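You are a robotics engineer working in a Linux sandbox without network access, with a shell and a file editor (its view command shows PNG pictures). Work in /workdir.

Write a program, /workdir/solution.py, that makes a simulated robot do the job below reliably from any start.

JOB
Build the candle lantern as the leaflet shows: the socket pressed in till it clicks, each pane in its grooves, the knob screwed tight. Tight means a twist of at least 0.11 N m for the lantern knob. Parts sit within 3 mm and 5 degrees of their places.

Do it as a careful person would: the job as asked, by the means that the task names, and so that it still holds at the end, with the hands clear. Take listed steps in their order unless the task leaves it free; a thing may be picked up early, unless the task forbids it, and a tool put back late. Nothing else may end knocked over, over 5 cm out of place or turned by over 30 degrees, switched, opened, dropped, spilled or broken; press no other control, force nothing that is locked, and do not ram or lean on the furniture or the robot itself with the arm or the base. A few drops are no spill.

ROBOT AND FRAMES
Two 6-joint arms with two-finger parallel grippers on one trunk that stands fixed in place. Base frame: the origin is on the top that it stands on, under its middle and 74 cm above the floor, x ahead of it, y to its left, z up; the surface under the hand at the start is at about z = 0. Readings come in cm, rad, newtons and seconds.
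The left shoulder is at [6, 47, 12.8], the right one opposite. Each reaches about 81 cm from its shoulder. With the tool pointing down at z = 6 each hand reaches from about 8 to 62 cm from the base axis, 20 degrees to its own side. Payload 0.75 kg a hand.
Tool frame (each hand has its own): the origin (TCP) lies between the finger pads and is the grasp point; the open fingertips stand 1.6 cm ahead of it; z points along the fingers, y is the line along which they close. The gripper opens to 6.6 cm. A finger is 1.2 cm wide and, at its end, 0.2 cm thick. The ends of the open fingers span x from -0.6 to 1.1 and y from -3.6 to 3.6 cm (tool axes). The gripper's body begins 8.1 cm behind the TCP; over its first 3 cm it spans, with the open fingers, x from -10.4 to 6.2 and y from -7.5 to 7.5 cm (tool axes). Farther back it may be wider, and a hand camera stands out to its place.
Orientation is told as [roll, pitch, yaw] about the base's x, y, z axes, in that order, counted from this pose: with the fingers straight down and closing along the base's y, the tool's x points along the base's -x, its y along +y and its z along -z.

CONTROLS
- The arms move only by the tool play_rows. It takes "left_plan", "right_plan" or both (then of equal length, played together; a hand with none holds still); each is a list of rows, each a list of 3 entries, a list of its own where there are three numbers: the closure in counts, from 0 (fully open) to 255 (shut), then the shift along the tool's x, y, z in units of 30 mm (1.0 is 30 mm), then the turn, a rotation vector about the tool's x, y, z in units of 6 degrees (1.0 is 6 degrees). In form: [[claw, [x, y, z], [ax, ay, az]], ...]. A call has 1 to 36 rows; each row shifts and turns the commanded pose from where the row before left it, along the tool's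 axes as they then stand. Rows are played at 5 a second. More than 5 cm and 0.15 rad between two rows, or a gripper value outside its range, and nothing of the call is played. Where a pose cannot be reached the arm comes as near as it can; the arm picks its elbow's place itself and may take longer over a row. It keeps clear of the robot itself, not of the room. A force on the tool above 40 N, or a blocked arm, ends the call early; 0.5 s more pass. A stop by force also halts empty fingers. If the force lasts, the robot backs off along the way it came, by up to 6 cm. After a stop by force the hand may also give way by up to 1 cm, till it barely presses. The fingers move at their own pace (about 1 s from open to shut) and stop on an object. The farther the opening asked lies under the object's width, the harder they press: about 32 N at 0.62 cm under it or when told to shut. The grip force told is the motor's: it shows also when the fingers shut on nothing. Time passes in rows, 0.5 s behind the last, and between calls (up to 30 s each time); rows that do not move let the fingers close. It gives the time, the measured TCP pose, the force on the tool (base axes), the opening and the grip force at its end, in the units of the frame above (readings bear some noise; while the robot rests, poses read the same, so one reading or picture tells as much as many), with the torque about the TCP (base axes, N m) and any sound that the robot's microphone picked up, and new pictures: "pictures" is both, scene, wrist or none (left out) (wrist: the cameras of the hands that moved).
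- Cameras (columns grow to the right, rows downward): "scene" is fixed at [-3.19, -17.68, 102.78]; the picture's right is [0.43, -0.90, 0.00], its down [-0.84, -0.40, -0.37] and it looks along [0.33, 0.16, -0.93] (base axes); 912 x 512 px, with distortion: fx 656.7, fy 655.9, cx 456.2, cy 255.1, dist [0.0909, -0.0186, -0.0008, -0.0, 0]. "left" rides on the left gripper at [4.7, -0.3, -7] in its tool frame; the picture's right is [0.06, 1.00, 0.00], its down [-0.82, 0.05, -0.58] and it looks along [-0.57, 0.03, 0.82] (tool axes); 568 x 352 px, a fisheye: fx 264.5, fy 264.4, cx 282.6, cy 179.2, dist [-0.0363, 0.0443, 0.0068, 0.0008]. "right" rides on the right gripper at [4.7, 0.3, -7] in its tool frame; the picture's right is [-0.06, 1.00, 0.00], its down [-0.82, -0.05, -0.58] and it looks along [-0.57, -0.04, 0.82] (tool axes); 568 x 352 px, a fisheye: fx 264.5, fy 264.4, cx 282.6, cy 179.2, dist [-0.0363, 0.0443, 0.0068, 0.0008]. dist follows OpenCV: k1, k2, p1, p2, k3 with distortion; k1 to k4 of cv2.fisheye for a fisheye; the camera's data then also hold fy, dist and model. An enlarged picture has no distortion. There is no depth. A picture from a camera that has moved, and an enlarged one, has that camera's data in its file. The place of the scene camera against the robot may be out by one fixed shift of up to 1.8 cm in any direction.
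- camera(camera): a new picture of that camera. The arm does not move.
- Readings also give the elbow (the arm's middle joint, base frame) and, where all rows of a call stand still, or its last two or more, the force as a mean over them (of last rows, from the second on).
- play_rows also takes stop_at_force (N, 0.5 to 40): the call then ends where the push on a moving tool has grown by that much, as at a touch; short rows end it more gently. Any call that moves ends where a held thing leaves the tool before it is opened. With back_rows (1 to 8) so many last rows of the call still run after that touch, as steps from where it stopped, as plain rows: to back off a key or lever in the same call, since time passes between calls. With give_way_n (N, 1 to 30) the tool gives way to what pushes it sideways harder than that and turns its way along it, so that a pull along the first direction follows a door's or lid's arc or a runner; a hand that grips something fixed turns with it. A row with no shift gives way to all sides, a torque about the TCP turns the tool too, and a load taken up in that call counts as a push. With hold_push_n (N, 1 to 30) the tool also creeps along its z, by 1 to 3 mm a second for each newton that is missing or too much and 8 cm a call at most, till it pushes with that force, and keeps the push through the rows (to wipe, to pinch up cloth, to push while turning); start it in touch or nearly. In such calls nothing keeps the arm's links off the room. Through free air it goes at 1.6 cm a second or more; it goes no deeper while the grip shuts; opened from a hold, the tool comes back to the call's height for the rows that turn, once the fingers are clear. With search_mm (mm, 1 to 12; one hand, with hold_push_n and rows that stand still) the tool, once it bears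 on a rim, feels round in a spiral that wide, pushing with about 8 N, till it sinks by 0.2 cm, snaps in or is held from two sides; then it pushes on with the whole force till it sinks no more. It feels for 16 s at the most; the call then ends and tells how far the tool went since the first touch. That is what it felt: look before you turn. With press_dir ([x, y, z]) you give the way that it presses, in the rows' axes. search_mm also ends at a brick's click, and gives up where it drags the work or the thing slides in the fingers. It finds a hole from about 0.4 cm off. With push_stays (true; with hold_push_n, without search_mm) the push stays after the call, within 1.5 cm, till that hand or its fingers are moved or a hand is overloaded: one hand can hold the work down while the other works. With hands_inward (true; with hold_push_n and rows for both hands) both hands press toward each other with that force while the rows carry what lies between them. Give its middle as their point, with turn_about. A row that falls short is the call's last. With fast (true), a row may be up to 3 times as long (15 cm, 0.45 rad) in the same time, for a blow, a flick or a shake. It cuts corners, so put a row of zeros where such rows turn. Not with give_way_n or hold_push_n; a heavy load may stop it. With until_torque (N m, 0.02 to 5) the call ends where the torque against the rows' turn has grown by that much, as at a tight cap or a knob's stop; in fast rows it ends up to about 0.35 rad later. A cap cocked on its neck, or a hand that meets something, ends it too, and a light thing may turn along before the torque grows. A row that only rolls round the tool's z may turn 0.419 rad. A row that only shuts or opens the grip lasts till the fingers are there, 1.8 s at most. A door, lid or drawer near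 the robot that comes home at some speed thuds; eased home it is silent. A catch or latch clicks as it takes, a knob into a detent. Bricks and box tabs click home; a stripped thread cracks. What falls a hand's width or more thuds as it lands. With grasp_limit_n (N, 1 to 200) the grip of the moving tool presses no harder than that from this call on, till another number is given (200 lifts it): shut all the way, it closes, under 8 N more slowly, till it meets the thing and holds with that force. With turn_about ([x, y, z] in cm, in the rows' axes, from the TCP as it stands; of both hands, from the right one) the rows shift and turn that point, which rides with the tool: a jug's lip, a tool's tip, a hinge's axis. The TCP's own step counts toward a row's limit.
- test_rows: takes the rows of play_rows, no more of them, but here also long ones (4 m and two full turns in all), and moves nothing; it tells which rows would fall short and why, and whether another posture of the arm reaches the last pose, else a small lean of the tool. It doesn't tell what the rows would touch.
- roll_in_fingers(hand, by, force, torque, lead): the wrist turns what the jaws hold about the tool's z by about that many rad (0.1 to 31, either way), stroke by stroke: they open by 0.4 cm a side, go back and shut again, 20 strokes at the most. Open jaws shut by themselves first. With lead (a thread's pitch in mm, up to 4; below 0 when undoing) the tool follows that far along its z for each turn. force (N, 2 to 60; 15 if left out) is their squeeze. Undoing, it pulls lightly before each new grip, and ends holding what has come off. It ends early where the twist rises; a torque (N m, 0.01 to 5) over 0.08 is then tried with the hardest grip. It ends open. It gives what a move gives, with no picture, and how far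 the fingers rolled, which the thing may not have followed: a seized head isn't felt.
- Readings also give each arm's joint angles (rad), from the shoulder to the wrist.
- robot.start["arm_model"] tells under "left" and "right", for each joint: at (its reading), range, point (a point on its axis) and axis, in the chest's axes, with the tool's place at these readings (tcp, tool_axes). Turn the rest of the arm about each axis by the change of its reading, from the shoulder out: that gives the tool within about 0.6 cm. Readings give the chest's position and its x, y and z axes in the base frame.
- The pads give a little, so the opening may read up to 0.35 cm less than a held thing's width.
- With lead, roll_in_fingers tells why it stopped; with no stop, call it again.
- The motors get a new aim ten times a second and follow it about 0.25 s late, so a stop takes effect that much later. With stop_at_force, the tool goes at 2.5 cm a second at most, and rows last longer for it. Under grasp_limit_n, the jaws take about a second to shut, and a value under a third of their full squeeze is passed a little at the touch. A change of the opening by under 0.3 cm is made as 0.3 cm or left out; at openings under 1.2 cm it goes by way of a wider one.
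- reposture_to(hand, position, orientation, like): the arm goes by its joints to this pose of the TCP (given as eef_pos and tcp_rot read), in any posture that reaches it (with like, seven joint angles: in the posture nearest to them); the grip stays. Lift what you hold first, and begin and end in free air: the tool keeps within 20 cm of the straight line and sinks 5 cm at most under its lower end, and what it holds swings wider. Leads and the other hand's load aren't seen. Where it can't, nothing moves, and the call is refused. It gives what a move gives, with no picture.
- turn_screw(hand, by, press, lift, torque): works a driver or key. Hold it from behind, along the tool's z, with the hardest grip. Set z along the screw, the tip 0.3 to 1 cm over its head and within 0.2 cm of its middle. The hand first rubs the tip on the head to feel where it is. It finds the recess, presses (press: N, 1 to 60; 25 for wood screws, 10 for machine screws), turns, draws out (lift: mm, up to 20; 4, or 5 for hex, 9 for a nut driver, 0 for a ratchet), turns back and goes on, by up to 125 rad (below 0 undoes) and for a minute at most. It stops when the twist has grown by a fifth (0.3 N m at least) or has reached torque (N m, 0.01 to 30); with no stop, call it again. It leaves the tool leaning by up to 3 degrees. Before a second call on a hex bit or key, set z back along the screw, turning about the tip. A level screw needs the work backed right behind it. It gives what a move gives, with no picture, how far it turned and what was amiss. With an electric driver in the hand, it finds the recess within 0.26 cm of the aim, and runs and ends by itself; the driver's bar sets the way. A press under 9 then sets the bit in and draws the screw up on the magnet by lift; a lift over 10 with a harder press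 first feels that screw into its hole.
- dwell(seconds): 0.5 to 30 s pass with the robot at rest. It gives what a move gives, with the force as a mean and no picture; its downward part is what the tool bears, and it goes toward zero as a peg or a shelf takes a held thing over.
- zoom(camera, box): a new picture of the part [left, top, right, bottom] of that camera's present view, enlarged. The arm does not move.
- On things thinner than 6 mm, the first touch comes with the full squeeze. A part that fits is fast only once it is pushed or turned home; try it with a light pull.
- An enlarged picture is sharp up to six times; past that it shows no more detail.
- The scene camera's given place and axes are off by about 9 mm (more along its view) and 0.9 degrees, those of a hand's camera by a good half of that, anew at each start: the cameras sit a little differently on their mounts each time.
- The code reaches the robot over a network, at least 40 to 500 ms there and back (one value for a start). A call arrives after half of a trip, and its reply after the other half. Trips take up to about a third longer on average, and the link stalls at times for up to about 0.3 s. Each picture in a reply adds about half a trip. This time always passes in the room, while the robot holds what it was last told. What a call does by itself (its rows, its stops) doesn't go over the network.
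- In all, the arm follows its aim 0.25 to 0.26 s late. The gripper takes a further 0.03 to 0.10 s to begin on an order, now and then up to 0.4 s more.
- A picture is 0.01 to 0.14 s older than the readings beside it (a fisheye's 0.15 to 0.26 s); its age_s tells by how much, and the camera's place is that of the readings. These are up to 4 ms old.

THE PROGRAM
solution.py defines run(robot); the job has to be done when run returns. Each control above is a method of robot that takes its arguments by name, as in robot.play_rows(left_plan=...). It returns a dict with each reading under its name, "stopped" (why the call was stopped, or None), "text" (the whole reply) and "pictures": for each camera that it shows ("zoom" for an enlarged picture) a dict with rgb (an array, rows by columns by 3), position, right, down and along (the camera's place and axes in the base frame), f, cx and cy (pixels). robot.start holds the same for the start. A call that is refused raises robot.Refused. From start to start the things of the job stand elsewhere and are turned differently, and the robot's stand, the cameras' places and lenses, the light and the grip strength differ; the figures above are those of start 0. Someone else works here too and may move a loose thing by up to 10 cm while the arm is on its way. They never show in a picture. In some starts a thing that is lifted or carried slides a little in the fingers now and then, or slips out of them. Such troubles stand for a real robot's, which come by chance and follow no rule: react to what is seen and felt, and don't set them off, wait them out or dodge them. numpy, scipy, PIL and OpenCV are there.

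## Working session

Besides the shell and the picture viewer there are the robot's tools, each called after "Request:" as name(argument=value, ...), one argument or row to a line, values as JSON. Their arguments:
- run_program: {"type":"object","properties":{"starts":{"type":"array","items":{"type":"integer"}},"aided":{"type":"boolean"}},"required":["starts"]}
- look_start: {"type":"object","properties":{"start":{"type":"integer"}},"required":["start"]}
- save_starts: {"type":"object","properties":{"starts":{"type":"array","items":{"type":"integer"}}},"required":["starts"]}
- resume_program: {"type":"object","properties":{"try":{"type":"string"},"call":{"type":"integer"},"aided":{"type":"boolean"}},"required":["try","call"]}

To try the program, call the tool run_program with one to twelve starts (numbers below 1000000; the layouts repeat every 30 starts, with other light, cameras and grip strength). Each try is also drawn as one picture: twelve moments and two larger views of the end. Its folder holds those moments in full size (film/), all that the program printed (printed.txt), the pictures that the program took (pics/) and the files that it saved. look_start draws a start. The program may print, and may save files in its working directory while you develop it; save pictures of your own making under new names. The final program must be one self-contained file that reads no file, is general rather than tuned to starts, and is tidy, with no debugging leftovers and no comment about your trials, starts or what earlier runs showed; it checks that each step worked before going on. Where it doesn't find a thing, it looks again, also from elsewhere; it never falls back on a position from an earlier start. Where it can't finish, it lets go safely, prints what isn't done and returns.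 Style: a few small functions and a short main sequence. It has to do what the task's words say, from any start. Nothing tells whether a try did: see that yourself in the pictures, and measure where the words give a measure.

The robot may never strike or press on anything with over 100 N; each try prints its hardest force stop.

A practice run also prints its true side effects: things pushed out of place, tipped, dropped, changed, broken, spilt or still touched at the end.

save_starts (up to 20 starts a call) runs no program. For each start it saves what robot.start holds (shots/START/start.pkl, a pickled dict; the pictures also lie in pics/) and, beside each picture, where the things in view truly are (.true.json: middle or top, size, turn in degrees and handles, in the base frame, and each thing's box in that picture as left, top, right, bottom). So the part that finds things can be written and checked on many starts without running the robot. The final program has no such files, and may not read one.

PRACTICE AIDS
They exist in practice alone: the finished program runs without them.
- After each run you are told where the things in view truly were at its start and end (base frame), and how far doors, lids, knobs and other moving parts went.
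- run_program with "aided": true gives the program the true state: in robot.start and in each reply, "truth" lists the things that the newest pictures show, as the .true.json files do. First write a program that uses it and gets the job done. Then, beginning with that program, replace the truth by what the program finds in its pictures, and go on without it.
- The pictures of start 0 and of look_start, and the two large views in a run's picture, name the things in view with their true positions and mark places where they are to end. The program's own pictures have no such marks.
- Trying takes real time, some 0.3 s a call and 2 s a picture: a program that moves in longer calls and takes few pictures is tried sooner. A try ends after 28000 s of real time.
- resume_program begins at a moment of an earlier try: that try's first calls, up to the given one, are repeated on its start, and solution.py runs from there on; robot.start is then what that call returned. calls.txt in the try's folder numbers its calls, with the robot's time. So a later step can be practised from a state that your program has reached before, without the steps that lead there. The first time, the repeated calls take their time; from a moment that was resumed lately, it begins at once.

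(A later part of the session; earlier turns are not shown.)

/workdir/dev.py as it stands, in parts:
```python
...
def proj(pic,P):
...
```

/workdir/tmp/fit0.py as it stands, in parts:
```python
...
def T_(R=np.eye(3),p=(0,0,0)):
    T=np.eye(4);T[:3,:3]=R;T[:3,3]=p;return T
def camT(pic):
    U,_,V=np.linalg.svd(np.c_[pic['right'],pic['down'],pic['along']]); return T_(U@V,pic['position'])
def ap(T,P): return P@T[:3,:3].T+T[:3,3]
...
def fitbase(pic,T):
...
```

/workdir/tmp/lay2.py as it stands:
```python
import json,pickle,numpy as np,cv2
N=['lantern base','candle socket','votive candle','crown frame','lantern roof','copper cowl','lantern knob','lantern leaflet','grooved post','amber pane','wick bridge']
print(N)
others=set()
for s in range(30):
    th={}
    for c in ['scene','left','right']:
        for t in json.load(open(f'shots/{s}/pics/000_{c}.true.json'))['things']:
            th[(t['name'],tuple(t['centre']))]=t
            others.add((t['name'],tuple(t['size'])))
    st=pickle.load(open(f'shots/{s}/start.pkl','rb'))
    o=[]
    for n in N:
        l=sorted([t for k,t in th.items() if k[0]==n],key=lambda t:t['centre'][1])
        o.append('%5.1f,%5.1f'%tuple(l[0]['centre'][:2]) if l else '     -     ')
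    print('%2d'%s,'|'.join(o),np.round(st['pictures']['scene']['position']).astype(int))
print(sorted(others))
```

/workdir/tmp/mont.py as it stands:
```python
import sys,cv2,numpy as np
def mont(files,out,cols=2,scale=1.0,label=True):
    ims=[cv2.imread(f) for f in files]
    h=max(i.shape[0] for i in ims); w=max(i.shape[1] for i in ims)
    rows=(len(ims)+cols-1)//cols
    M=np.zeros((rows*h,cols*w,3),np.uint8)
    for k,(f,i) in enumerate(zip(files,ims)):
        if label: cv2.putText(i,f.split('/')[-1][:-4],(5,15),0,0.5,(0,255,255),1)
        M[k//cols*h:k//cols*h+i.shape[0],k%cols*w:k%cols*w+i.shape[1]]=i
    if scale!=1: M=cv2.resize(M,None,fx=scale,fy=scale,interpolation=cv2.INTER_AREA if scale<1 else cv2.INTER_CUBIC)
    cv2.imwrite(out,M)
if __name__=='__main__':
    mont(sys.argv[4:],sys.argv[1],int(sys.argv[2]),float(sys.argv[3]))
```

```bash
cd /workdir
cat > core.py <<'E'
import numpy as np
import cv2
from scipy.spatial.transform import Rotation

DOWN = np.diag([-1.0, 1.0, -1.0])
JOINTS = [0, 1, 3, 4, 5, 6]


def frame(p=(0, 0, 0), R=None):
    T = np.eye(4)
    T[:3, 3] = p
    if R is not None:
        T[:3, :3] = R
    return T


def rot(v):
    return cv2.Rodrigues(np.array(v, float))[0]


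def rotvec(R):
    return Rotation.from_matrix(R[:3, :3]).as_rotvec()


def spin(yaw, p=(0, 0, 0)):
    return frame(p, rot([0, 0, yaw]))


def apply(T, P):
    return np.asarray(P, float) @ T[:3, :3].T + T[:3, 3]


def inv(T):
    return frame(-T[:3, :3].T @ T[:3, 3], T[:3, :3].T)


def norm(v):
    return np.linalg.norm(v, axis=-1)


def wrap(a, period=2 * np.pi):
    return (a + period / 2) % period - period / 2


def tool(p, yaw=0.0, lean=0.0):
    return frame(p, rot([0, 0, yaw]) @ rot([0, lean, 0]) @ DOWN)


def raised(T, dz):
    return frame((0, 0, dz)) @ T


class Arm:
    def __init__(self, robot, name):
        self.robot, self.name = robot, name
        model = robot.start["arm_model"][name]
        chest = np.array(robot.start["chest position"])
        self.axes = np.array(model["axis"])[JOINTS]
        self.axes /= norm(self.axes)[:, None]
        self.points = np.array(model["point"])[JOINTS] + chest
        self.q0 = np.array(model["at"])[JOINTS]
        self.limits = np.array(model["range"])[JOINTS]
        self.T0 = frame(model["tcp"] + chest, Rotation.from_matrix(np.array(model["tool_axes"]).T).as_matrix())
        self.shoulder = self.points[1]
        self.friction = np.array([1.5, 12, 8, 3, 4, 3.5]) / 1000
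        self.slack = np.zeros(6)
        self.claw = 0
        self.read(robot.start)

    def read(self, reply):
        n = self.name
        self.reply = reply
        self.q = np.array(reply[n + "_joint angles"])[JOINTS]
        self.T = frame(reply[n + "_eef_pos"], Rotation.from_euler("xyz", reply[n + "_tcp_rot"]).as_matrix() @ DOWN)
        self.gap = reply[n + "_finger_gap"]
        self.force = np.array(reply[n + "_wrist_force"])

    def fk(self, q, jacobian=False):
        T, axes, points = np.eye(4), [], []
        for a, p, d in zip(self.axes, self.points, q - self.q0):
            axes.append(T[:3, :3] @ a)
            points.append(T[:3, :3] @ p + T[:3, 3])
            R = rot(a * d)
            T = T @ frame(p - R @ p, R)
        T = T @ self.T0
        return (T, np.c_[np.cross(axes, T[:3, 3] - np.array(points)), axes].T) if jacobian else T

    def ik(self, goal, q=None):
        if q is None:
            out = goal[:2, 3] - self.shoulder[:2]
            bearing = np.arctan2(out[1], out[0])
            yaw = np.arctan2(-goal[0, 1], goal[1, 1])
            q = np.array([bearing * self.axes[0, 2], 0, 1.4, 0, 1.7, wrap(yaw - bearing) * np.sign(self.axes[5, 2])])
        for _ in range(25):
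            T, J = self.fk(q, True)
            error = np.r_[goal[:3, 3] - T[:3, 3], rotvec(goal @ inv(T))]
            if norm(error[:3]) < 0.003 and norm(error[3:]) < 1e-4:
                return q if np.all((q > self.limits[:, 0] + 0.03) & (q < self.limits[:, 1] - 0.03)) else None
            step = np.linalg.lstsq(J, error, rcond=None)[0]
            q = q + step / max(1, abs(step).max() / 0.4)
        return None

    def play(self, path, **options):
        poses = [self.fk(q) for q in [self.q + self.slack] + list(path)]
        steps = [inv(a) @ b for a, b in zip(poses, poses[1:])]
        rows = [[self.claw, list(s[:3, 3] / 3), list(rotvec(s) / np.radians(6))] for s in steps]
        for i in range(0, len(rows), 36):
            self.read(self.robot.play_rows(**{self.name + "_plan": rows[i:i + 36]}, **options))
            if self.reply["stopped"]:
                print('STOPPED', self.reply['stopped'])
                break

    def follow(self, path, **options):
        start, commands, slack = self.q, [], np.clip(self.slack, -self.friction, self.friction)
        self.slack = slack
        for a, b in zip([start] + path, path):
            going = (abs(b - start) > 0.0009) & (abs(b - a) > 1e-5)
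            slack = np.where(going, np.sign(b - a) * self.friction, slack)
            commands.append(np.where(abs(b - start) > 0.0009, b, start) + slack)
        self.play(commands + commands[-1:], **options)
        moved = self.q - start
        self.slack = np.where(abs(moved) > 0.001, slack, commands[-1] - self.q)

    def line(self, goal, step=2.5):
        begin = self.fk(self.q)
        goal = goal @ inv(self.T) @ begin
        turn = rotvec(inv(begin) @ goal)
        shift = goal[:3, 3] - begin[:3, 3]
        n = int(max(norm(shift) / step, norm(turn) / 0.1)) + 1
        path = [self.q]
        for s in (1 - np.cos(np.pi * np.arange(1, n + 2) / (n + 1))) / 2 * 0.5 + np.arange(1, n + 2) / (n + 1) * 0.5:
            path.append(self.ik(frame(begin[:3, 3] + s * shift, begin[:3, :3] @ rot(s * turn)), path[-1]))
            if path[-1] is None:
                raise RuntimeError("out of reach")
        self.follow(path[1:])

    def swing(self, goal):
        end = self.ik(goal)
        a, b = self.T[:3, 3] - self.shoulder, goal[:3, 3] - self.shoulder
        a, b = (np.array([np.arctan2(v[1], v[0]), norm(v[:2]), v[2]]) for v in (a, b))
        n = int(max(norm((b - a) * [max(a[1], b[1]), 1, 1]) / 3, norm(end - self.q) / 0.1)) + 2
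        path = []
        for s in (1 - np.cos(np.pi * np.arange(1, n + 1) / n)) / 2 * 0.5 + np.arange(1, n + 1) / n * 0.5:
            q, (bearing, radius, z) = self.q + s * (end - self.q), a + s * (b - a)
            there = self.ik(frame(self.shoulder + [radius * np.cos(bearing), radius * np.sin(bearing), z], self.fk(q)[:3, :3]), q)
            path.append(q if there is None else there)
        self.follow(path)

    def grip(self, gap, **options):
        self.claw = float(np.clip(255 * (1 - gap / 6.6), 0, 255))
        self.play([self.q + self.slack], **options)

    def zoom(self, P, half):
        pic = self.robot.camera(camera=self.name)
E
cat > solution.py <<'E'
import sys; sys.path.insert(0,'/workdir')
from core import *
import dev,pickle
np.set_printoptions(linewidth=200,suppress=True,precision=2)
def run(robot):
    L,R=Arm(robot,'left'),Arm(robot,'right'); rng=np.random.default_rng(1)
    R.swing(tool([25,-40,25])); L.swing(tool([15,12,22])); 
    for k in range(14):
        G=tool(np.array([15,10,18])+rng.normal(size=3)*(1 if k%2 else 0.2),*(rng.normal(size=2)*0.03)) if k%3 else raised(L.T,-1.0)
        o=[]
        for i in range(4):
            L.line(G); o.append(apply(L.T,[0,0,9])-apply(G,[0,0,9]))
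        print(*[str(np.round(e*10,1)) for e in o])
    pic=robot.start['pictures']['scene']
    def sz(P,w):
        u,v=dev.proj(pic,np.array(P,float))[0]; robot.zoom(camera='scene',box=[int(u-w),int(v-w*.56),int(u+w),int(v+w*.56)])
    bear=np.arctan2(12-51.16,15+45.84)
    L.swing(tool([15,12,16],bear)); L.line(tool([15,12,16],bear)); sz([15,12,21],130); print(L.T)
    L.swing(tool([15,12,16],bear-np.pi/2)); L.line(tool([15,12,16],bear-np.pi/2)); sz([15,12,21],130); print(L.T)
    L.swing(tool([15,12,16],bear)); L.grip(0); sz([15,12,19],76); print(L.gap)
    robot.zoom(camera='left',box=[284-90,30,284+90,210])
    for g in (1,2,3,4,5,6,6.6):
        L.grip(g); print(g,L.gap,L.reply['time'])
    robot.zoom(camera='left',box=[284-125,0,284+125,250])
    sz([6.5,-30.4,3],76); sz([32.5,-30,1],76); sz([27.1,13,1],76)
E
```

```text
(no output)
```

Request:
run_program(
  starts=[11],
  aided=true,
)

```text
start 11: the program ran to its end; ended at 97 s after 79 calls; force stops 0; side effects: none; picture: runs/009_start11/film.png
truly, at the start (base frame, cm): lantern base middle [20.0, 0.3, 1.1], turned -169.0 degrees; votive candle middle [10.4, 25.6, 2.9], turned -3.0 degrees; grooved post middle [20.5, 38.9, 5.5], turned 90.0 degrees; amber pane middle [33.5, 38.8, 4.4], turned 0.0 degrees; grooved post middle [20.5, 34.3, 5.5], turned 90.0 degrees; amber pane middle [33.5, 34.4, 4.4], turned 0.0 degrees; grooved post middle [20.5, 29.7, 5.5], turned 90.0 degrees; amber pane middle [33.5, 29.8, 4.4], turned 0.0 degrees; grooved post middle [20.5, 25.1, 5.5], turned 90.0 degrees; amber pane middle [33.5, 25.0, 4.4], turned 0.0 degrees; crown frame middle [25.9, -20.0, 0.9], turned -4.0 degrees; lantern roof middle [6.5, -30.4, 3.4], turned 165.0 degrees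; copper cowl middle [32.5, -36.3, 0.8], turned -6.0 degrees; candle socket middle [27.1, 13.0, 1.3], turned -44.0 degrees; lantern knob middle [38.2, -15.8, 1.2], turned -109.0 degrees; lantern leaflet middle [55.0, -7.3, 13.3], turned -82.0 degrees
truly, at the end (base frame, cm): lantern base middle [20.0, 0.3, 1.1], turned -169.0 degrees; votive candle middle [10.4, 25.6, 2.9], turned -3.0 degrees; grooved post middle [20.5, 38.9, 5.5], turned 90.0 degrees; amber pane middle [33.5, 38.8, 4.4], turned 0.0 degrees; grooved post middle [20.5, 34.3, 5.5], turned 90.0 degrees; amber pane middle [33.5, 34.4, 4.4], turned 0.0 degrees; grooved post middle [20.5, 29.7, 5.5], turned 90.0 degrees; amber pane middle [33.5, 29.8, 4.4], turned 0.0 degrees; grooved post middle [20.5, 25.1, 5.5], turned 90.0 degrees; amber pane middle [33.5, 25.0, 4.4], turned 0.0 degrees; crown frame middle [25.9, -20.0, 0.9], turned -4.0 degrees; lantern roof middle [6.5, -30.4, 3.4], turned 165.0 degrees; copper cowl middle [32.5, -36.3, 0.8], turned -6.0 degrees; candle socket middle [27.1, 13.0, 1.3], turned -44.0 degrees; lantern knob middle [38.2, -15.8, 1.2], turned -109.0 degrees; lantern leaflet middle [55.0, -7.3, 13.3], turned -82.0 degrees
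[ 1.1  0.3 -1.6] [-1.8  0.8  1.6] [ 1.8 -1.9  0.1] [-0.8  0.7  1.2]
[-0.8 -0.1 -0.7] [-0.1 -1.4  0.1] [0.  2.3 0. ] [ 1.  -1.7 -0.3]
[ 0.4 -0.   0.4] [-0.9  1.2 -2. ] [-1.1  1.1 -0.9] [ 1.3 -1.9  3.7]
[ 1.   0.5 -0.8] [-0.4  0.2 -0.2] [0.4 0.1 0.1] [ 0.9 -1.2 -0.3]
[-2.6  0.4  0.3] [1.4 0.2 0.4] [-0.8  0.2 -0.6] [ 0.1 -0.   1.8]
[-0.5  0.8 -2.1] [ 1.3  0.1 -0.5] [-0.3 -1.5  0.9] [-2.2  2.4 -1.1]
[ 0.6 -2.1  0.1] [0.9 0.  0.5] [0.7 1.  1.1] [-1.  -1.2 -1.4]
[1.1 0.1 0.4] [0.6 0.5 0.2] [-0.8  0.4 -0.1] [-1.8 -1.2  0. ]
[ 0.5  0.4 -0.2] [1.3 1.  1.2] [-0.5  0.  -0.7] [-1.1  0.7 -1.1]
[-0.1 -1.4  1.7] [ 1.4  0.6 -0.7] [-0.2  0.7  1. ] [ 1.4 -2.4 -1.6]
[-1.8  2.2  1.1] [ 0.4 -2.2 -0.4] [ 0.6  1.4 -0. ] [-0.9 -1.1  1.2]
[ 1.   0.5 -0.8] [ 1.1 -0.8  0.6] [-1.6  1.6 -1.2] [ 0.3 -1.4  1.6]
[-0.2  0.9 -0.5] [ 0.3 -0.6 -0.7] [-1.1  0.3  0.1] [-0.2 -1.9  0.5]
[0.2 1.  0.7] [-0.8  0.7 -0.3] [-1.  -0.4  0.9] [ 1.   2.4 -2.7]
[[-0.84  0.54  0.   15.05]
 [ 0.54  0.84 -0.01 12.05]
 [-0.01 -0.   -1.   15.95]
 [ 0.    0.    0.    1.  ]]
[[ 0.54  0.84  0.   14.98]
 [ 0.84 -0.54 -0.01 12.02]
 [-0.01  0.   -1.   16.1 ]
 [ 0.    0.    0.    1.  ]]
0.0
1 0.99 90.5
2 2.0 91.5
3 3.0 92.5
4 4.0 93.4
5 5.0 94.4
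6 6.01 95.4
6.6 6.59 96.3
```

```bash
cd /workdir; ls runs/009_start11/pics/*zoom.png; python3 tmp/mont.py tmp/a.png 2 1 $(ls runs/009_start11/pics/*zoom.png | sed -n '1,3p;6,8p')
```

```text
runs/009_start11/pics/073_zoom.png
runs/009_start11/pics/077_zoom.png
runs/009_start11/pics/081_zoom.png
runs/009_start11/pics/082_zoom.png
runs/009_start11/pics/091_zoom.png
runs/009_start11/pics/092_zoom.png
runs/009_start11/pics/093_zoom.png
runs/009_start11/pics/094_zoom.png
```

View /workdir/tmp/a.png

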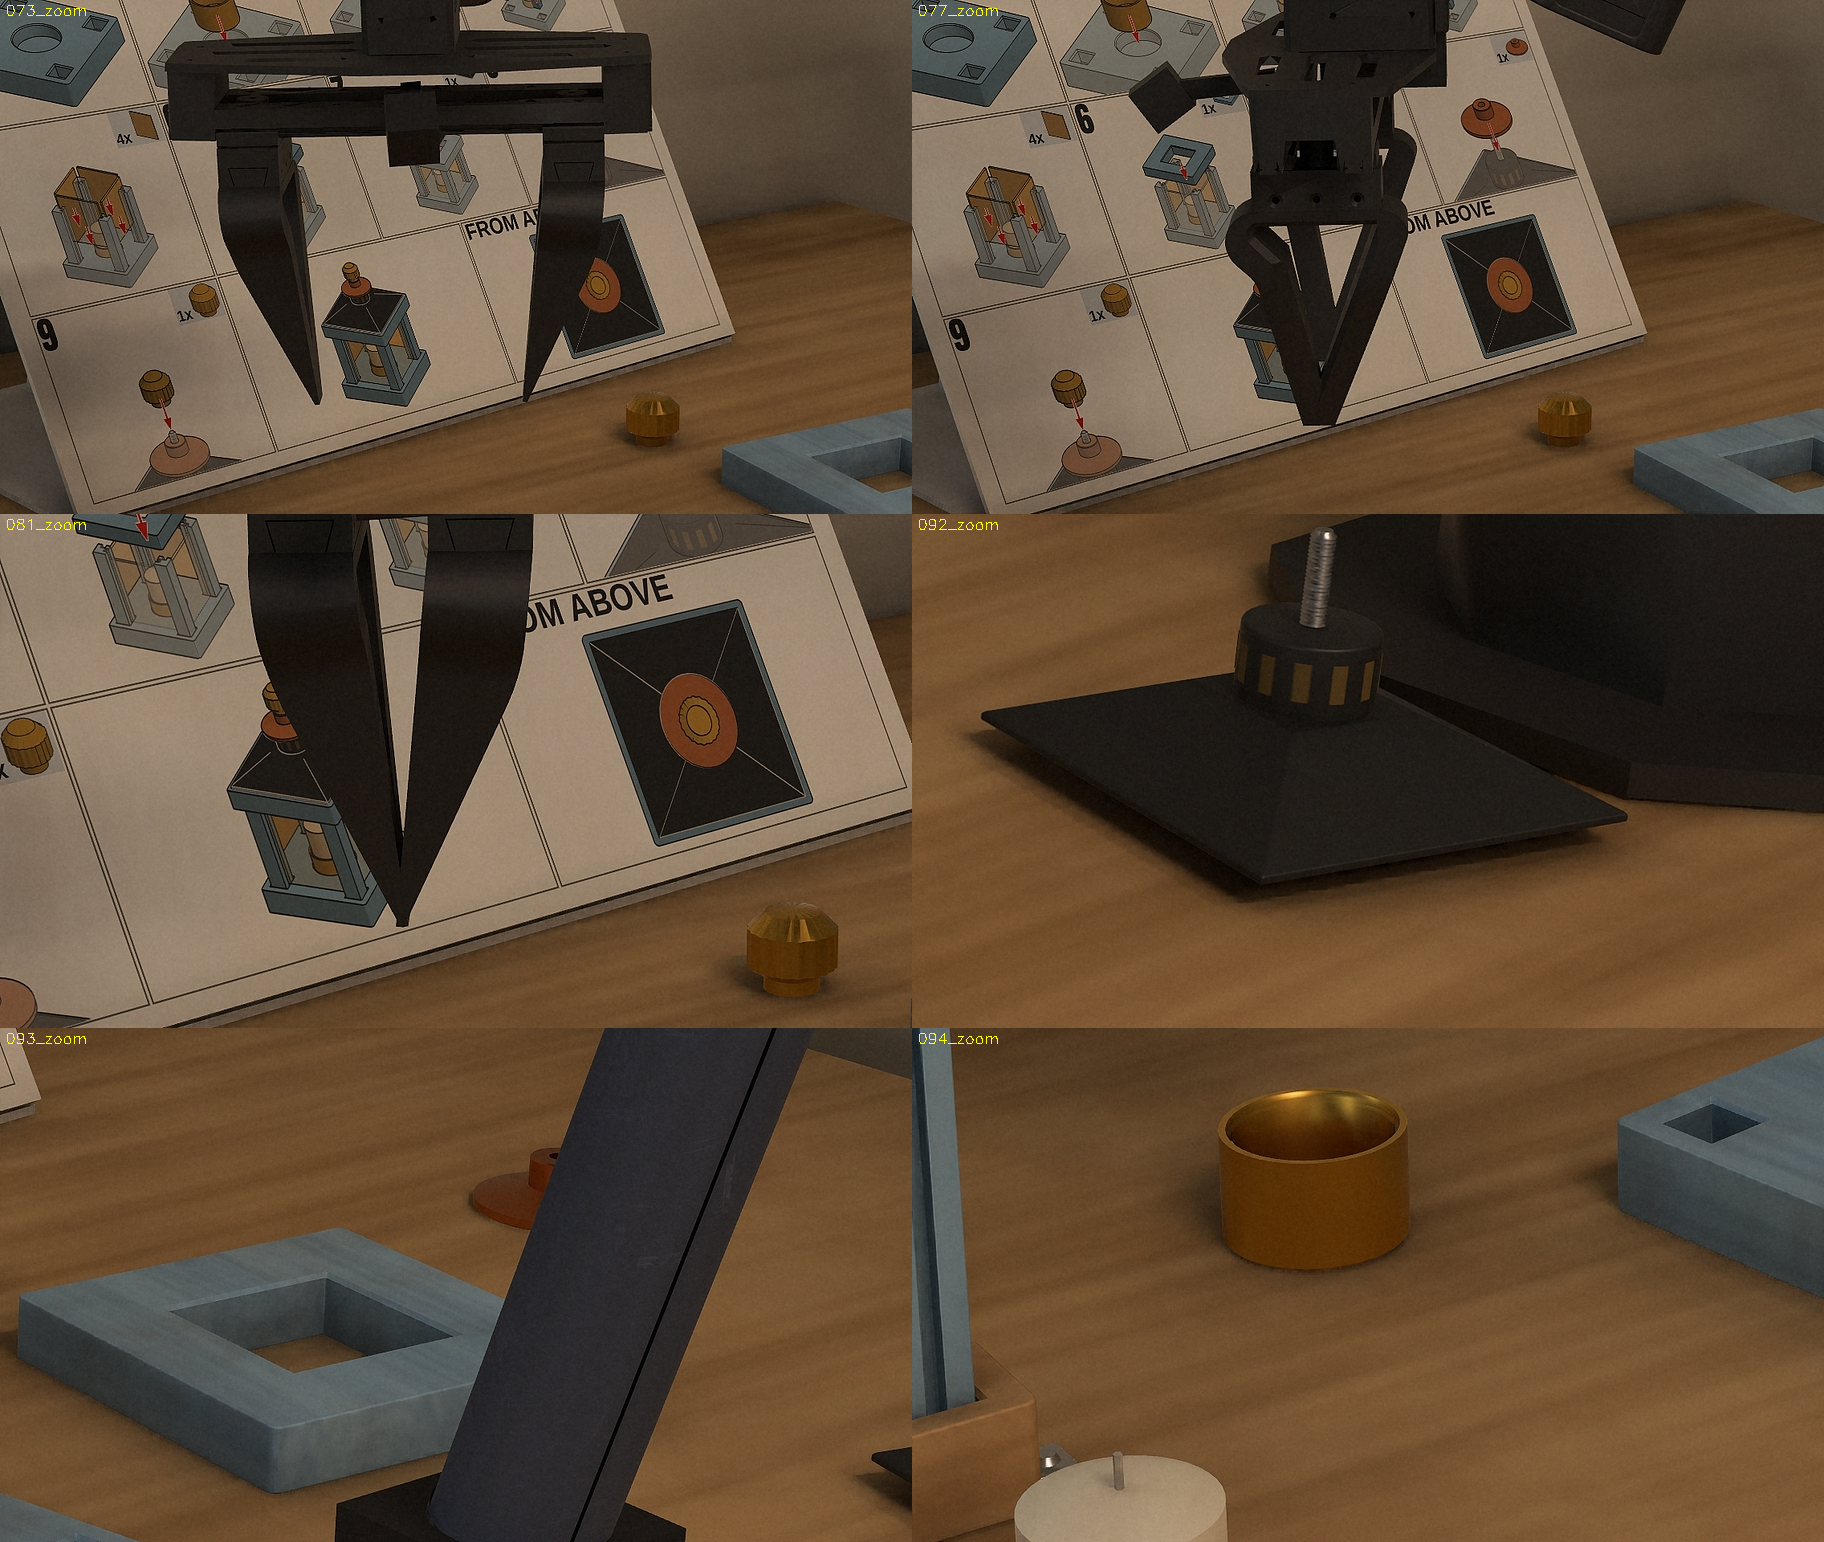

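```bash
cd /workdir; cat > tmp/side.py <<'E'
import sys,json,cv2,numpy as np
def load(f):
    p={k:np.array(v) if isinstance(v,list) else v for k,v in json.load(open(f[:-4]+'.json')).items()}; p['rgb']=cv2.imread(f)[...,::-1]; return p
def side(f,c,px0,z0,w=3.,h=(-1,7),s=90,gain=2):
    # rectify onto the vertical plane through c facing the camera; pixel px0 is on the axis at height z0
    p=load(f); P=np.array([c[0],c[1],z0]); d=(P-p['position'])@p['along']
    P=p['position']+d*(p['along']+p['right']*(px0[0]-p['cx'])/p['f']+p['down']*(px0[1]-p['cy'])/p['f'])
    v=P-p['position']; el=np.arctan2(-v[2],np.hypot(*v[:2])); print(f,'shift',np.round(P-[c[0],c[1],z0],2),'tan el %.3f'%np.tan(el))
    lat=np.array([v[1],-v[0],0]);lat/=np.linalg.norm(lat)
    a,z=np.meshgrid(np.arange(-w,w,1/s),np.arange(h[1],h[0],-1/s)); X=P+a[...,None]*lat+(z-z0)[...,None]*[0,0,1]-p['position']
    u=X@p['right']/(X@p['along'])*p['f']+p['cx'];vv=X@p['down']/(X@p['along'])*p['f']+p['cy']
    im=cv2.remap(np.ascontiguousarray(p['rgb'][...,::-1]),u.astype(np.float32),vv.astype(np.float32),cv2.INTER_CUBIC); im=cv2.convertScaleAbs(im,alpha=gain)
    for k in np.arange(np.ceil(h[0]),h[1],.5):
        y=int((h[1]-k)*s); im[y:y+1,::6]=(255,255,0); cv2.putText(im,'%.1f'%k,(0,y),0,.4,(255,255,255))
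    for k in np.arange(-w,w,.5):
        x=int((k+w)*s); im[::6,x]=(255,255,0); cv2.putText(im,'%.1f'%k,(x,10),0,.35,(255,255,255))
    return im
if __name__=='__main__':
    d='runs/009_start11/pics/'
    a=side(d+'092_zoom.png',(6.5,-30.4),(412,18),6.8,w=3,h=(-1,7.3),gain=2.5)
    b=side(d+'081_zoom.png',(38.2,-15.8),(792,395),2.3,w=2,h=(-1,3.15),s=180,gain=1.5)
    cv2.imwrite('tmp/a.png',np.hstack([a[:745],b[:745]]))
E
python3 tmp/side.py
```

```text
runs/009_start11/pics/092_zoom.png shift [1.5  1.07 1.97] tan el 0.333
runs/009_start11/pics/081_zoom.png shift [1.39 0.88 2.01] tan el 0.340
```

View /workdir/tmp/a.png

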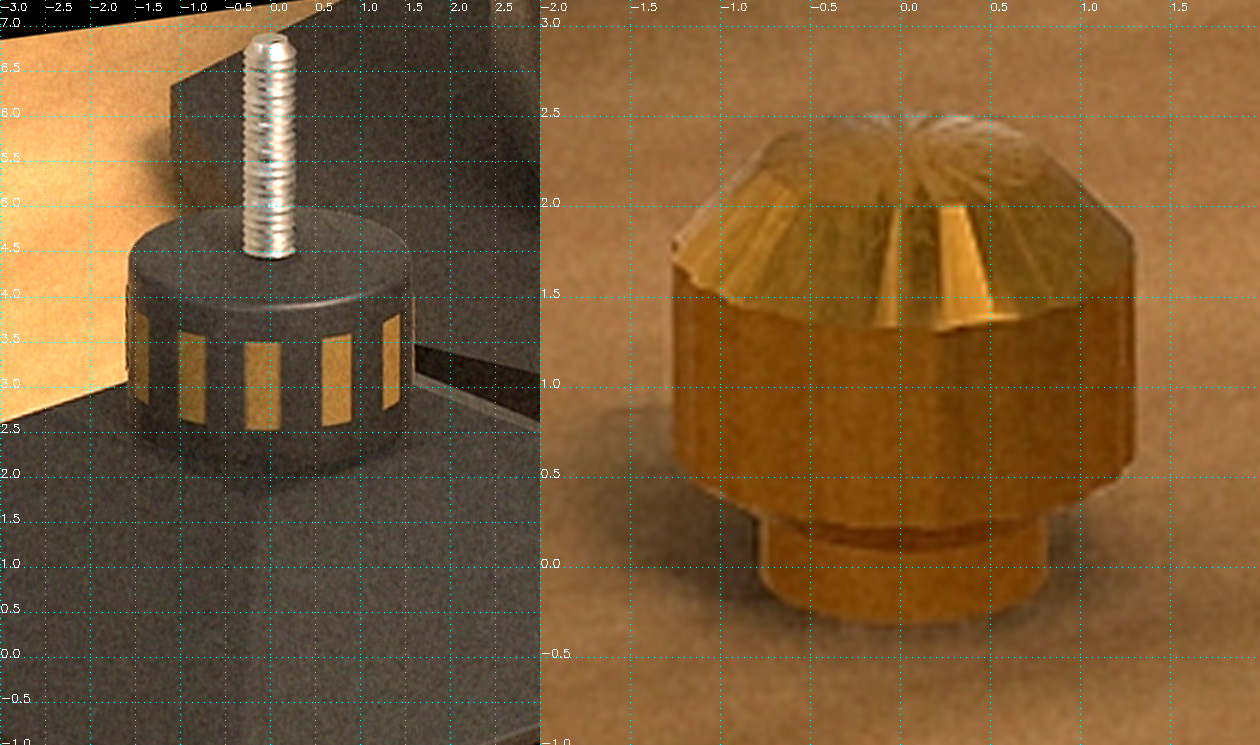

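```bash
cd /workdir
cat > solution.py <<'E'
import sys; sys.path.insert(0,'/workdir')
from core import *
import dev,pickle
np.set_printoptions(linewidth=200,suppress=True,precision=2)
def run(robot):
    L,R=Arm(robot,'left'),Arm(robot,'right'); rng=np.random.default_rng(1)
    R.swing(tool([25,-40,25])); L.swing(tool([21.5,6,20])); L.line(tool([21.5,1,12.5])) 
    log=[]; qc=L.q.copy(); d=np.array([1.5,14,9.5,3.3,5,4])/1000
    def raw(path):
        nonlocal qc
        poses=[L.fk(q) for q in [qc]+path]; steps=[inv(a)@b for a,b in zip(poses,poses[1:])]
        rows=[[0,list(s[:3,3]/3),list(rotvec(s)/np.radians(6))] for s in steps]
        L.read(robot.play_rows(left_plan=rows)); qc=path[-1]
    c=qc-L.slack; raw([c]*3)
    for j in (0,3,4,5,1,2):
        amp=[8,30,22,9,11,9][j]/1000; e=np.eye(6)[j]
        seq=np.r_[np.linspace(0,1,5)[1:],np.linspace(1,-1,11)[1:],np.linspace(-1,0.6,9)[1:]]
        for k,s in enumerate(seq):
            raw([c+e*amp*s]*3)
            pic=robot.zoom(camera='left',box=[284-125,0,284+125,250])['pictures']['zoom'] if k%2 else None
            log.append((j,amp*s,L.q,L.T,pic))
        raw([c]*3)
    pickle.dump(log,open('log.pkl','wb'))
E
```

```text
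(no output)
```

Request:
run_program(
  starts=[11],
)

```text
start 11: the program ran to its end; ended at 179 s after 208 calls; force stops 0; side effects: none; picture: runs/010_start11/film.png
truly, at the start (base frame, cm): lantern base middle [20.0, 0.3, 1.1], turned -169.0 degrees; votive candle middle [10.4, 25.6, 2.9], turned -3.0 degrees; grooved post middle [20.5, 38.9, 5.5], turned 90.0 degrees; amber pane middle [33.5, 38.8, 4.4], turned 0.0 degrees; grooved post middle [20.5, 34.3, 5.5], turned 90.0 degrees; amber pane middle [33.5, 34.4, 4.4], turned 0.0 degrees; grooved post middle [20.5, 29.7, 5.5], turned 90.0 degrees; amber pane middle [33.5, 29.8, 4.4], turned 0.0 degrees; grooved post middle [20.5, 25.1, 5.5], turned 90.0 degrees; amber pane middle [33.5, 25.0, 4.4], turned 0.0 degrees; crown frame middle [25.9, -20.0, 0.9], turned -4.0 degrees; lantern roof middle [6.5, -30.4, 3.4], turned 165.0 degrees; copper cowl middle [32.5, -36.3, 0.8], turned -6.0 degrees; candle socket middle [27.1, 13.0, 1.3], turned -44.0 degrees; lantern knob middle [38.2, -15.8, 1.2], turned -109.0 degrees; lantern leaflet middle [55.0, -7.3, 13.3], turned -82.0 degrees
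truly, at the end (base frame, cm): lantern base middle [20.0, 0.3, 1.1], turned -169.0 degrees; votive candle middle [10.4, 25.6, 2.9], turned -3.0 degrees; grooved post middle [20.5, 38.9, 5.5], turned 90.0 degrees; amber pane middle [33.5, 38.8, 4.4], turned 0.0 degrees; grooved post middle [20.5, 34.3, 5.5], turned 90.0 degrees; amber pane middle [33.5, 34.4, 4.4], turned 0.0 degrees; grooved post middle [20.5, 29.7, 5.5], turned 90.0 degrees; amber pane middle [33.5, 29.8, 4.4], turned 0.0 degrees; grooved post middle [20.5, 25.1, 5.5], turned 90.0 degrees; amber pane middle [33.5, 25.0, 4.4], turned 0.0 degrees; crown frame middle [25.9, -20.0, 0.9], turned -4.0 degrees; lantern roof middle [6.5, -30.4, 3.4], turned 165.0 degrees; copper cowl middle [32.5, -36.3, 0.8], turned -6.0 degrees; candle socket middle [27.1, 13.0, 1.3], turned -44.0 degrees; lantern knob middle [38.2, -15.8, 1.2], turned -109.0 degrees; lantern leaflet middle [55.0, -7.3, 13.3], turned -82.0 degrees
```

```bash
cd /workdir; cat > tmp/an3.py <<'E'
import sys; sys.path.insert(0,'/workdir/tmp')
from fit0 import *
import core,types,glob
st=pickle.load(open('shots/11/start.pkl','rb')); L=core.Arm(types.SimpleNamespace(start=st),'left')
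log=pickle.load(open(sorted(glob.glob('runs/*start11/log.pkl'))[-1],'rb'))
B0=T_(Rot.from_euler('z',-169,degrees=True).as_matrix(),[20,0.3,0]); pj=None; H0=None
for j,c,q,T,pic in log:
    if j!=pj: q0=q; pj=j; print('joint',j); H0=None
    if pic is None: print('  %5.1f %5.1f'%(c*1e3,(q-q0)[j]*1e3),end=''); continue
    C=camT(pic); Tb,res,n,sd=fitbase(pic,np.linalg.inv(C)@B0); Ht=B0@np.linalg.inv(Tb)@np.linalg.inv(C)@T
    if H0 is None: H0,T0=Ht,T; J=L.fk(q,True)[1]; tip=ap(T,np.array([0,0,9.]))-T[:3,3]; Jt=J[:3]+np.cross(J[3:].T,tip).T
    dt=ap(Ht,np.array([0,0,9.]))-ap(H0,np.array([0,0,9.])); dr=ap(T,np.array([0,0,9.]))-ap(T0,np.array([0,0,9.]))
    w=core.rotvec(Ht@np.linalg.inv(H0))-core.rotvec(T@np.linalg.inv(T0))
    print('  %5.1f %5.1f'%(c*1e3,(q-q0)[j]*1e3),np.round((q-q0)*1e3).astype(int),'true-read tip mm',np.round((dt-dr)*10,1),'mrad',np.round(w*1e3).astype(int))
E
python3 tmp/an3.py | sed 's/  */ /g'
```

```text
joint 0
 2.0 0.0 4.0 3.0 [ 3 0 5 0 -9 0] true-read tip mm [0. 0. 0.] mrad [0 0 0]
 6.0 5.0 8.0 8.0 [ 8 -2 5 0 -9 0] true-read tip mm [-0. 0. 0.1] mrad [1 1 0]
 6.4 8.0 4.8 8.0 [ 8 -2 5 0 -9 0] true-read tip mm [-0. 0.1 0.1] mrad [0 0 0]
 3.2 8.0 1.6 5.0 [ 5 -2 5 0 -9 0] true-read tip mm [0.1 0.1 0.2] mrad [0 0 0]
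 0.0 5.0 -1.6 1.0 [ 1 -2 5 0 -9 0] true-read tip mm [-0. -0. 0.2] mrad [0 0 0]
 -3.2 1.0 -4.8 0.0 [ 0 -2 5 0 -9 -2] true-read tip mm [ 0.2 -0.1 0.1] mrad [0 0 0]
 -6.4 -4.0 -8.0 -6.0 [-6 -3 5 1 -9 -4] true-read tip mm [ 0.2 -0.1 0.3] mrad [ 0 -1 0]
 -6.4 -6.0 -4.8 -6.0 [-6 -3 7 1 -9 0] true-read tip mm [ 0.2 -0.1 0.2] mrad [0 0 0]
 -3.2 -4.0 -1.6 -2.0 [-2 -3 5 0 0 1] true-read tip mm [-0. -0. 0.2] mrad [0 0 0]
 0.0 -2.0 1.6 1.0 [ 1 -3 5 0 -3 0] true-read tip mm [ 0.1 -0.1 0.1] mrad [1 1 0]
 3.2 3.0 4.8 5.0 [ 5 -3 3 0 -3 0] true-read tip mm [ 0. -0.1 0.3] mrad [0 0 0]
joint 3
 2.2 0.0 4.5 0.0 [0 0 0 0 0 0] true-read tip mm [0. 0. 0.] mrad [0 0 0]
 6.7 0.0 9.0 0.0 [0 0 0 0 0 0] true-read tip mm [-0.1 0. -0.1] mrad [0 0 0]
 7.2 0.0 5.4 0.0 [ 0 0 -2 0 0 0] true-read tip mm [ 0. 0. -0.1] mrad [0 0 0]
 3.6 0.0 1.8 0.0 [ 0 0 -2 0 0 0] true-read tip mm [-0. 0. -0.] mrad [-1 0 0]
 0.0 0.0 -1.8 0.0 [-2 0 0 0 0 0] true-read tip mm [ 0. 0. -0.] mrad [0 0 0]
 -3.6 0.0 -5.4 -5.0 [-2 0 -2 -5 0 -2] true-read tip mm [-0.1 0.2 -0.3] mrad [0 0 0]
 -7.2 -5.0 -9.0 -5.0 [-2 0 0 -5 0 -2] true-read tip mm [-0.1 0.2 -0.3] mrad [0 0 0]
 -7.2 -5.0 -5.4 -7.0 [-2 -2 0 -7 -2 -2] true-read tip mm [-0. 0.1 -0.3] mrad [0 0 0]
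 -3.6 -7.0 -1.8 -5.0 [-2 -2 0 -5 -2 -2] true-read tip mm [-0.1 0.1 -0.3] mrad [0 0 0]
 0.0 -5.0 1.8 -5.0 [-2 -2 0 -5 -2 -2] true-read tip mm [-0. 0.1 -0.3] mrad [1 1 0]
 3.6 -5.0 5.4 -5.0 [-2 -2 0 -5 -2 -2] true-read tip mm [-0.1 0.1 -0.3] mrad [0 0 0]
joint 4
 2.8 0.0 5.5 0.0 [0 0 5 1 0 0] true-read tip mm [0. 0. 0.] mrad [0 0 0]
 8.2 0.0 11.0 14.0 [ 0 0 2 1 14 0] true-read tip mm [-0.1 -0.1 0. ] mrad [-1 0 0]
 8.8 16.0 6.6 10.0 [ 0 0 -2 1 10 0] true-read tip mm [ 0. -0.1 0.1] mrad [-1 0 0]
 4.4 10.0 2.2 10.0 [ 0 0 -2 1 10 0] true-read tip mm [-0. -0.1 0.1] mrad [-1 0 0]
 0.0 5.0 -2.2 5.0 [ 0 0 -2 1 5 0] true-read tip mm [-0.1 -0.2 -0. ] mrad [-1 0 0]
 -4.4 5.0 -6.6 -9.0 [ 0 0 -2 5 -9 0] true-read tip mm [-0.1 0. -0. ] mrad [-1 0 0]
 -8.8 -9.0 -11.0 -9.0 [ 0 0 -2 5 -9 0] true-read tip mm [-0. 0. -0.1] mrad [-1 0 0]
 -8.8 -9.0 -6.6 -9.0 [ 0 0 -2 5 -9 0] true-read tip mm [-0.1 0. -0.1] mrad [0 0 0]
 -4.4 -7.0 -2.2 -7.0 [ 0 0 -2 3 -7 0] true-read tip mm [-0. 0.1 -0.1] mrad [-2 0 0]
 0.0 0.0 2.2 2.0 [ 0 0 -2 3 2 0] true-read tip mm [-0.2 -0.1 0.3] mrad [ 0 -1 0]
 4.4 2.0 6.6 2.0 [ 0 0 -2 3 2 0] true-read tip mm [-0.2 -0. 0.2] mrad [-1 0 0]
joint 5
 2.2 0.0 4.5 0.0 [0 0 0 0 0 0] true-read tip mm [0. 0. 0.] mrad [0 0 0]
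 6.7 0.0 9.0 0.0 [0 0 0 0 0 0] true-read tip mm [ 0. 0.1 -0. ] mrad [-1 0 0]
 7.2 0.0 5.4 0.0 [0 0 0 2 0 0] true-read tip mm [ 0. 0. -0.1] mrad [0 0 0]
 3.6 0.0 1.8 0.0 [0 0 0 2 0 0] true-read tip mm [ 0. -0. -0.] mrad [0 0 0]
 0.0 0.0 -1.8 0.0 [0 0 0 2 0 0] true-read tip mm [0. 0.1 0. ] mrad [0 0 0]
 -3.6 0.0 -5.4 -9.0 [ 0 0 0 3 0 -9] true-read tip mm [ 0. -0.3 -0.2] mrad [0 0 0]
 -7.2 -9.0 -9.0 -9.0 [ 0 0 0 3 0 -9] true-read tip mm [ 0.1 -0.2 -0.2] mrad [0 0 0]
 -7.2 -9.0 -5.4 -9.0 [-2 0 0 3 0 -9] true-read tip mm [ 0.1 -0.2 -0.3] mrad [0 0 0]
 -3.6 -9.0 -1.8 -9.0 [-2 0 2 3 -1 -9] true-read tip mm [ 0. -0.3 -0.2] mrad [-1 0 0]
 0.0 -9.0 1.8 0.0 [-2 0 0 2 2 0] true-read tip mm [-0.1 -0.2 -0.2] mrad [-1 0 0]
 3.6 0.0 5.4 0.0 [-2 0 0 2 4 0] true-read tip mm [-0.1 -0.3 -0.2] mrad [-1 0 0]
joint 1
 7.5 0.0 15.0 7.0 [0 7 0 0 0 0] true-read tip mm [0. 0. 0.] mrad [0 0 0]
 22.5 10.0 30.0 21.0 [ 0 21 0 0 -1 0] true-read tip mm [-0.1 -0.4 0.1] mrad [0 0 0]
 24.0 21.0 18.0 21.0 [ 0 21 0 0 2 0] true-read tip mm [-0. -0.3 0.1] mrad [0 0 0]
 12.0 21.0 6.0 21.0 [ 0 21 -2 0 -7 0] true-read tip mm [-0.2 -0.2 0. ] mrad [1 0 1]
 0.0 19.0 -6.0 17.0 [ 0 17 0 0 2 0] true-read tip mm [-0.1 -0.3 0. ] mrad [0 0 0]
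 -12.0 5.0 -18.0 3.0 [0 3 0 0 2 0] true-read tip mm [-0.1 -0.2 0.2] mrad [1 0 0]
 -24.0 2.0 -30.0 -9.0 [ 0 -9 -2 0 2 0] true-read tip mm [-0.3 -0.3 0.2] mrad [0 0 0]
 -24.0 -10.0 -18.0 -10.0 [ 0 -10 3 0 -7 0] true-read tip mm [-0.2 -0.2 0.4] mrad [ 1 -1 0]
 -12.0 -10.0 -6.0 -10.0 [ 0 -10 3 -2 -5 0] true-read tip mm [ 0.2 -0.4 0.2] mrad [0 0 0]
 0.0 -10.0 6.0 -5.0 [ 0 -5 3 -2 0 0] true-read tip mm [-0. 0. 0.2] mrad [0 0 0]
 12.0 2.0 18.0 7.0 [ 0 7 3 -2 -3 0] true-read tip mm [-0.2 -0.1 0.1] mrad [1 0 0]
joint 2
 5.5 0.0 11.0 4.0 [ 0 0 4 -2 0 0] true-read tip mm [0. 0. 0.] mrad [0 0 0]
 16.5 9.0 22.0 12.0 [ 0 -2 12 -4 3 0] true-read tip mm [-0.3 0.1 0.1] mrad [ 1 -1 0]
 17.6 12.0 13.2 12.0 [ 0 -2 12 -2 3 0] true-read tip mm [-0.3 0. 0.1] mrad [1 0 0]
 8.8 11.0 4.4 9.0 [ 0 -2 9 0 3 -2] true-read tip mm [-0.1 -0.1 0.2] mrad [0 0 0]
 0.0 7.0 -4.4 -2.0 [ 0 -2 -2 0 1 -2] true-read tip mm [-0.1 0.2 0.2] mrad [ 1 -1 0]
 -8.8 -14.0 -13.2 -16.0 [ 0 -2 -16 0 1 -2] true-read tip mm [-0. 0. 0.2] mrad [ 0 -1 0]
 -17.6 -17.0 -22.0 -26.0 [ 0 -2 -26 0 8 -2] true-read tip mm [-0.1 0.3 0.2] mrad [ 0 -1 0]
 -17.6 -24.0 -13.2 -16.0 [ 0 -2 -16 0 -6 -2] true-read tip mm [ 0.2 -0. 0.2] mrad [ 1 -1 0]
 -8.8 -14.0 -4.4 -10.0 [ 0 -4 -10 -2 1 -2] true-read tip mm [-0.3 0.2 0.1] mrad [0 0 0]
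 0.0 -5.0 4.4 4.0 [ 0 -4 4 -2 -6 -2] true-read tip mm [-0. 0.1 0.3] mrad [0 0 0]
 8.8 7.0 13.2 7.0 [ 2 -4 7 -2 1 -2] true-read tip mm [0.1 0.2 0.2] mrad [ 1 -1 0]
```

```bash
cd /workdir; cat > solution.py <<'E'
import sys; sys.path.insert(0,'/workdir')
from core import *
np.set_printoptions(linewidth=200,suppress=True,precision=2)
def run(robot):
    L,R=Arm(robot,'left'),Arm(robot,'right'); rng=np.random.default_rng(1)
    R.swing(tool([25,-40,25])); L.swing(tool([21.5,6,20])); L.line(tool([19,5,14.5])) 
    C=L.T.copy()
    def raw(path):
        nonlocal C
        poses=[C]+path; steps=[inv(a)@b for a,b in zip(poses,poses[1:])]
        rows=[[0,list(s[:3,3]/3),list(rotvec(s)/np.radians(6))] for s in steps]
        L.read(robot.play_rows(left_plan=rows)); C=path[-1]
        return apply(L.T,[0,0,9])
    for name,prof in (('slow',[1.5,1.5,1.2,.9,.6,.4,.2,0,0]),('fast',[1.5,1.5,.7,0,0]),('short',[.8,.8,.4,0,0])):
      print(name)
      for trial in range(3):
        G=frame(rng.normal(size=3)*.5)@C; goal=None; o=[]
        for k in range(7):
            p=raw([raised(G,h) for h in prof])
            if goal is None: goal=p+rng.normal(size=3)*0.15
            e=p-goal; o.append(np.round(e[:2]*10,1))
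            if k>=2: G=frame(-e*[1,1,0]*(1 if k==2 else .5))@G
        d=[np.round((raw([raised(C,-.3)]*2)-p)*10,1) for i in range(3)]; raw([G])
        print(*o,'|',*d)
E
```

```text
(no output)
```

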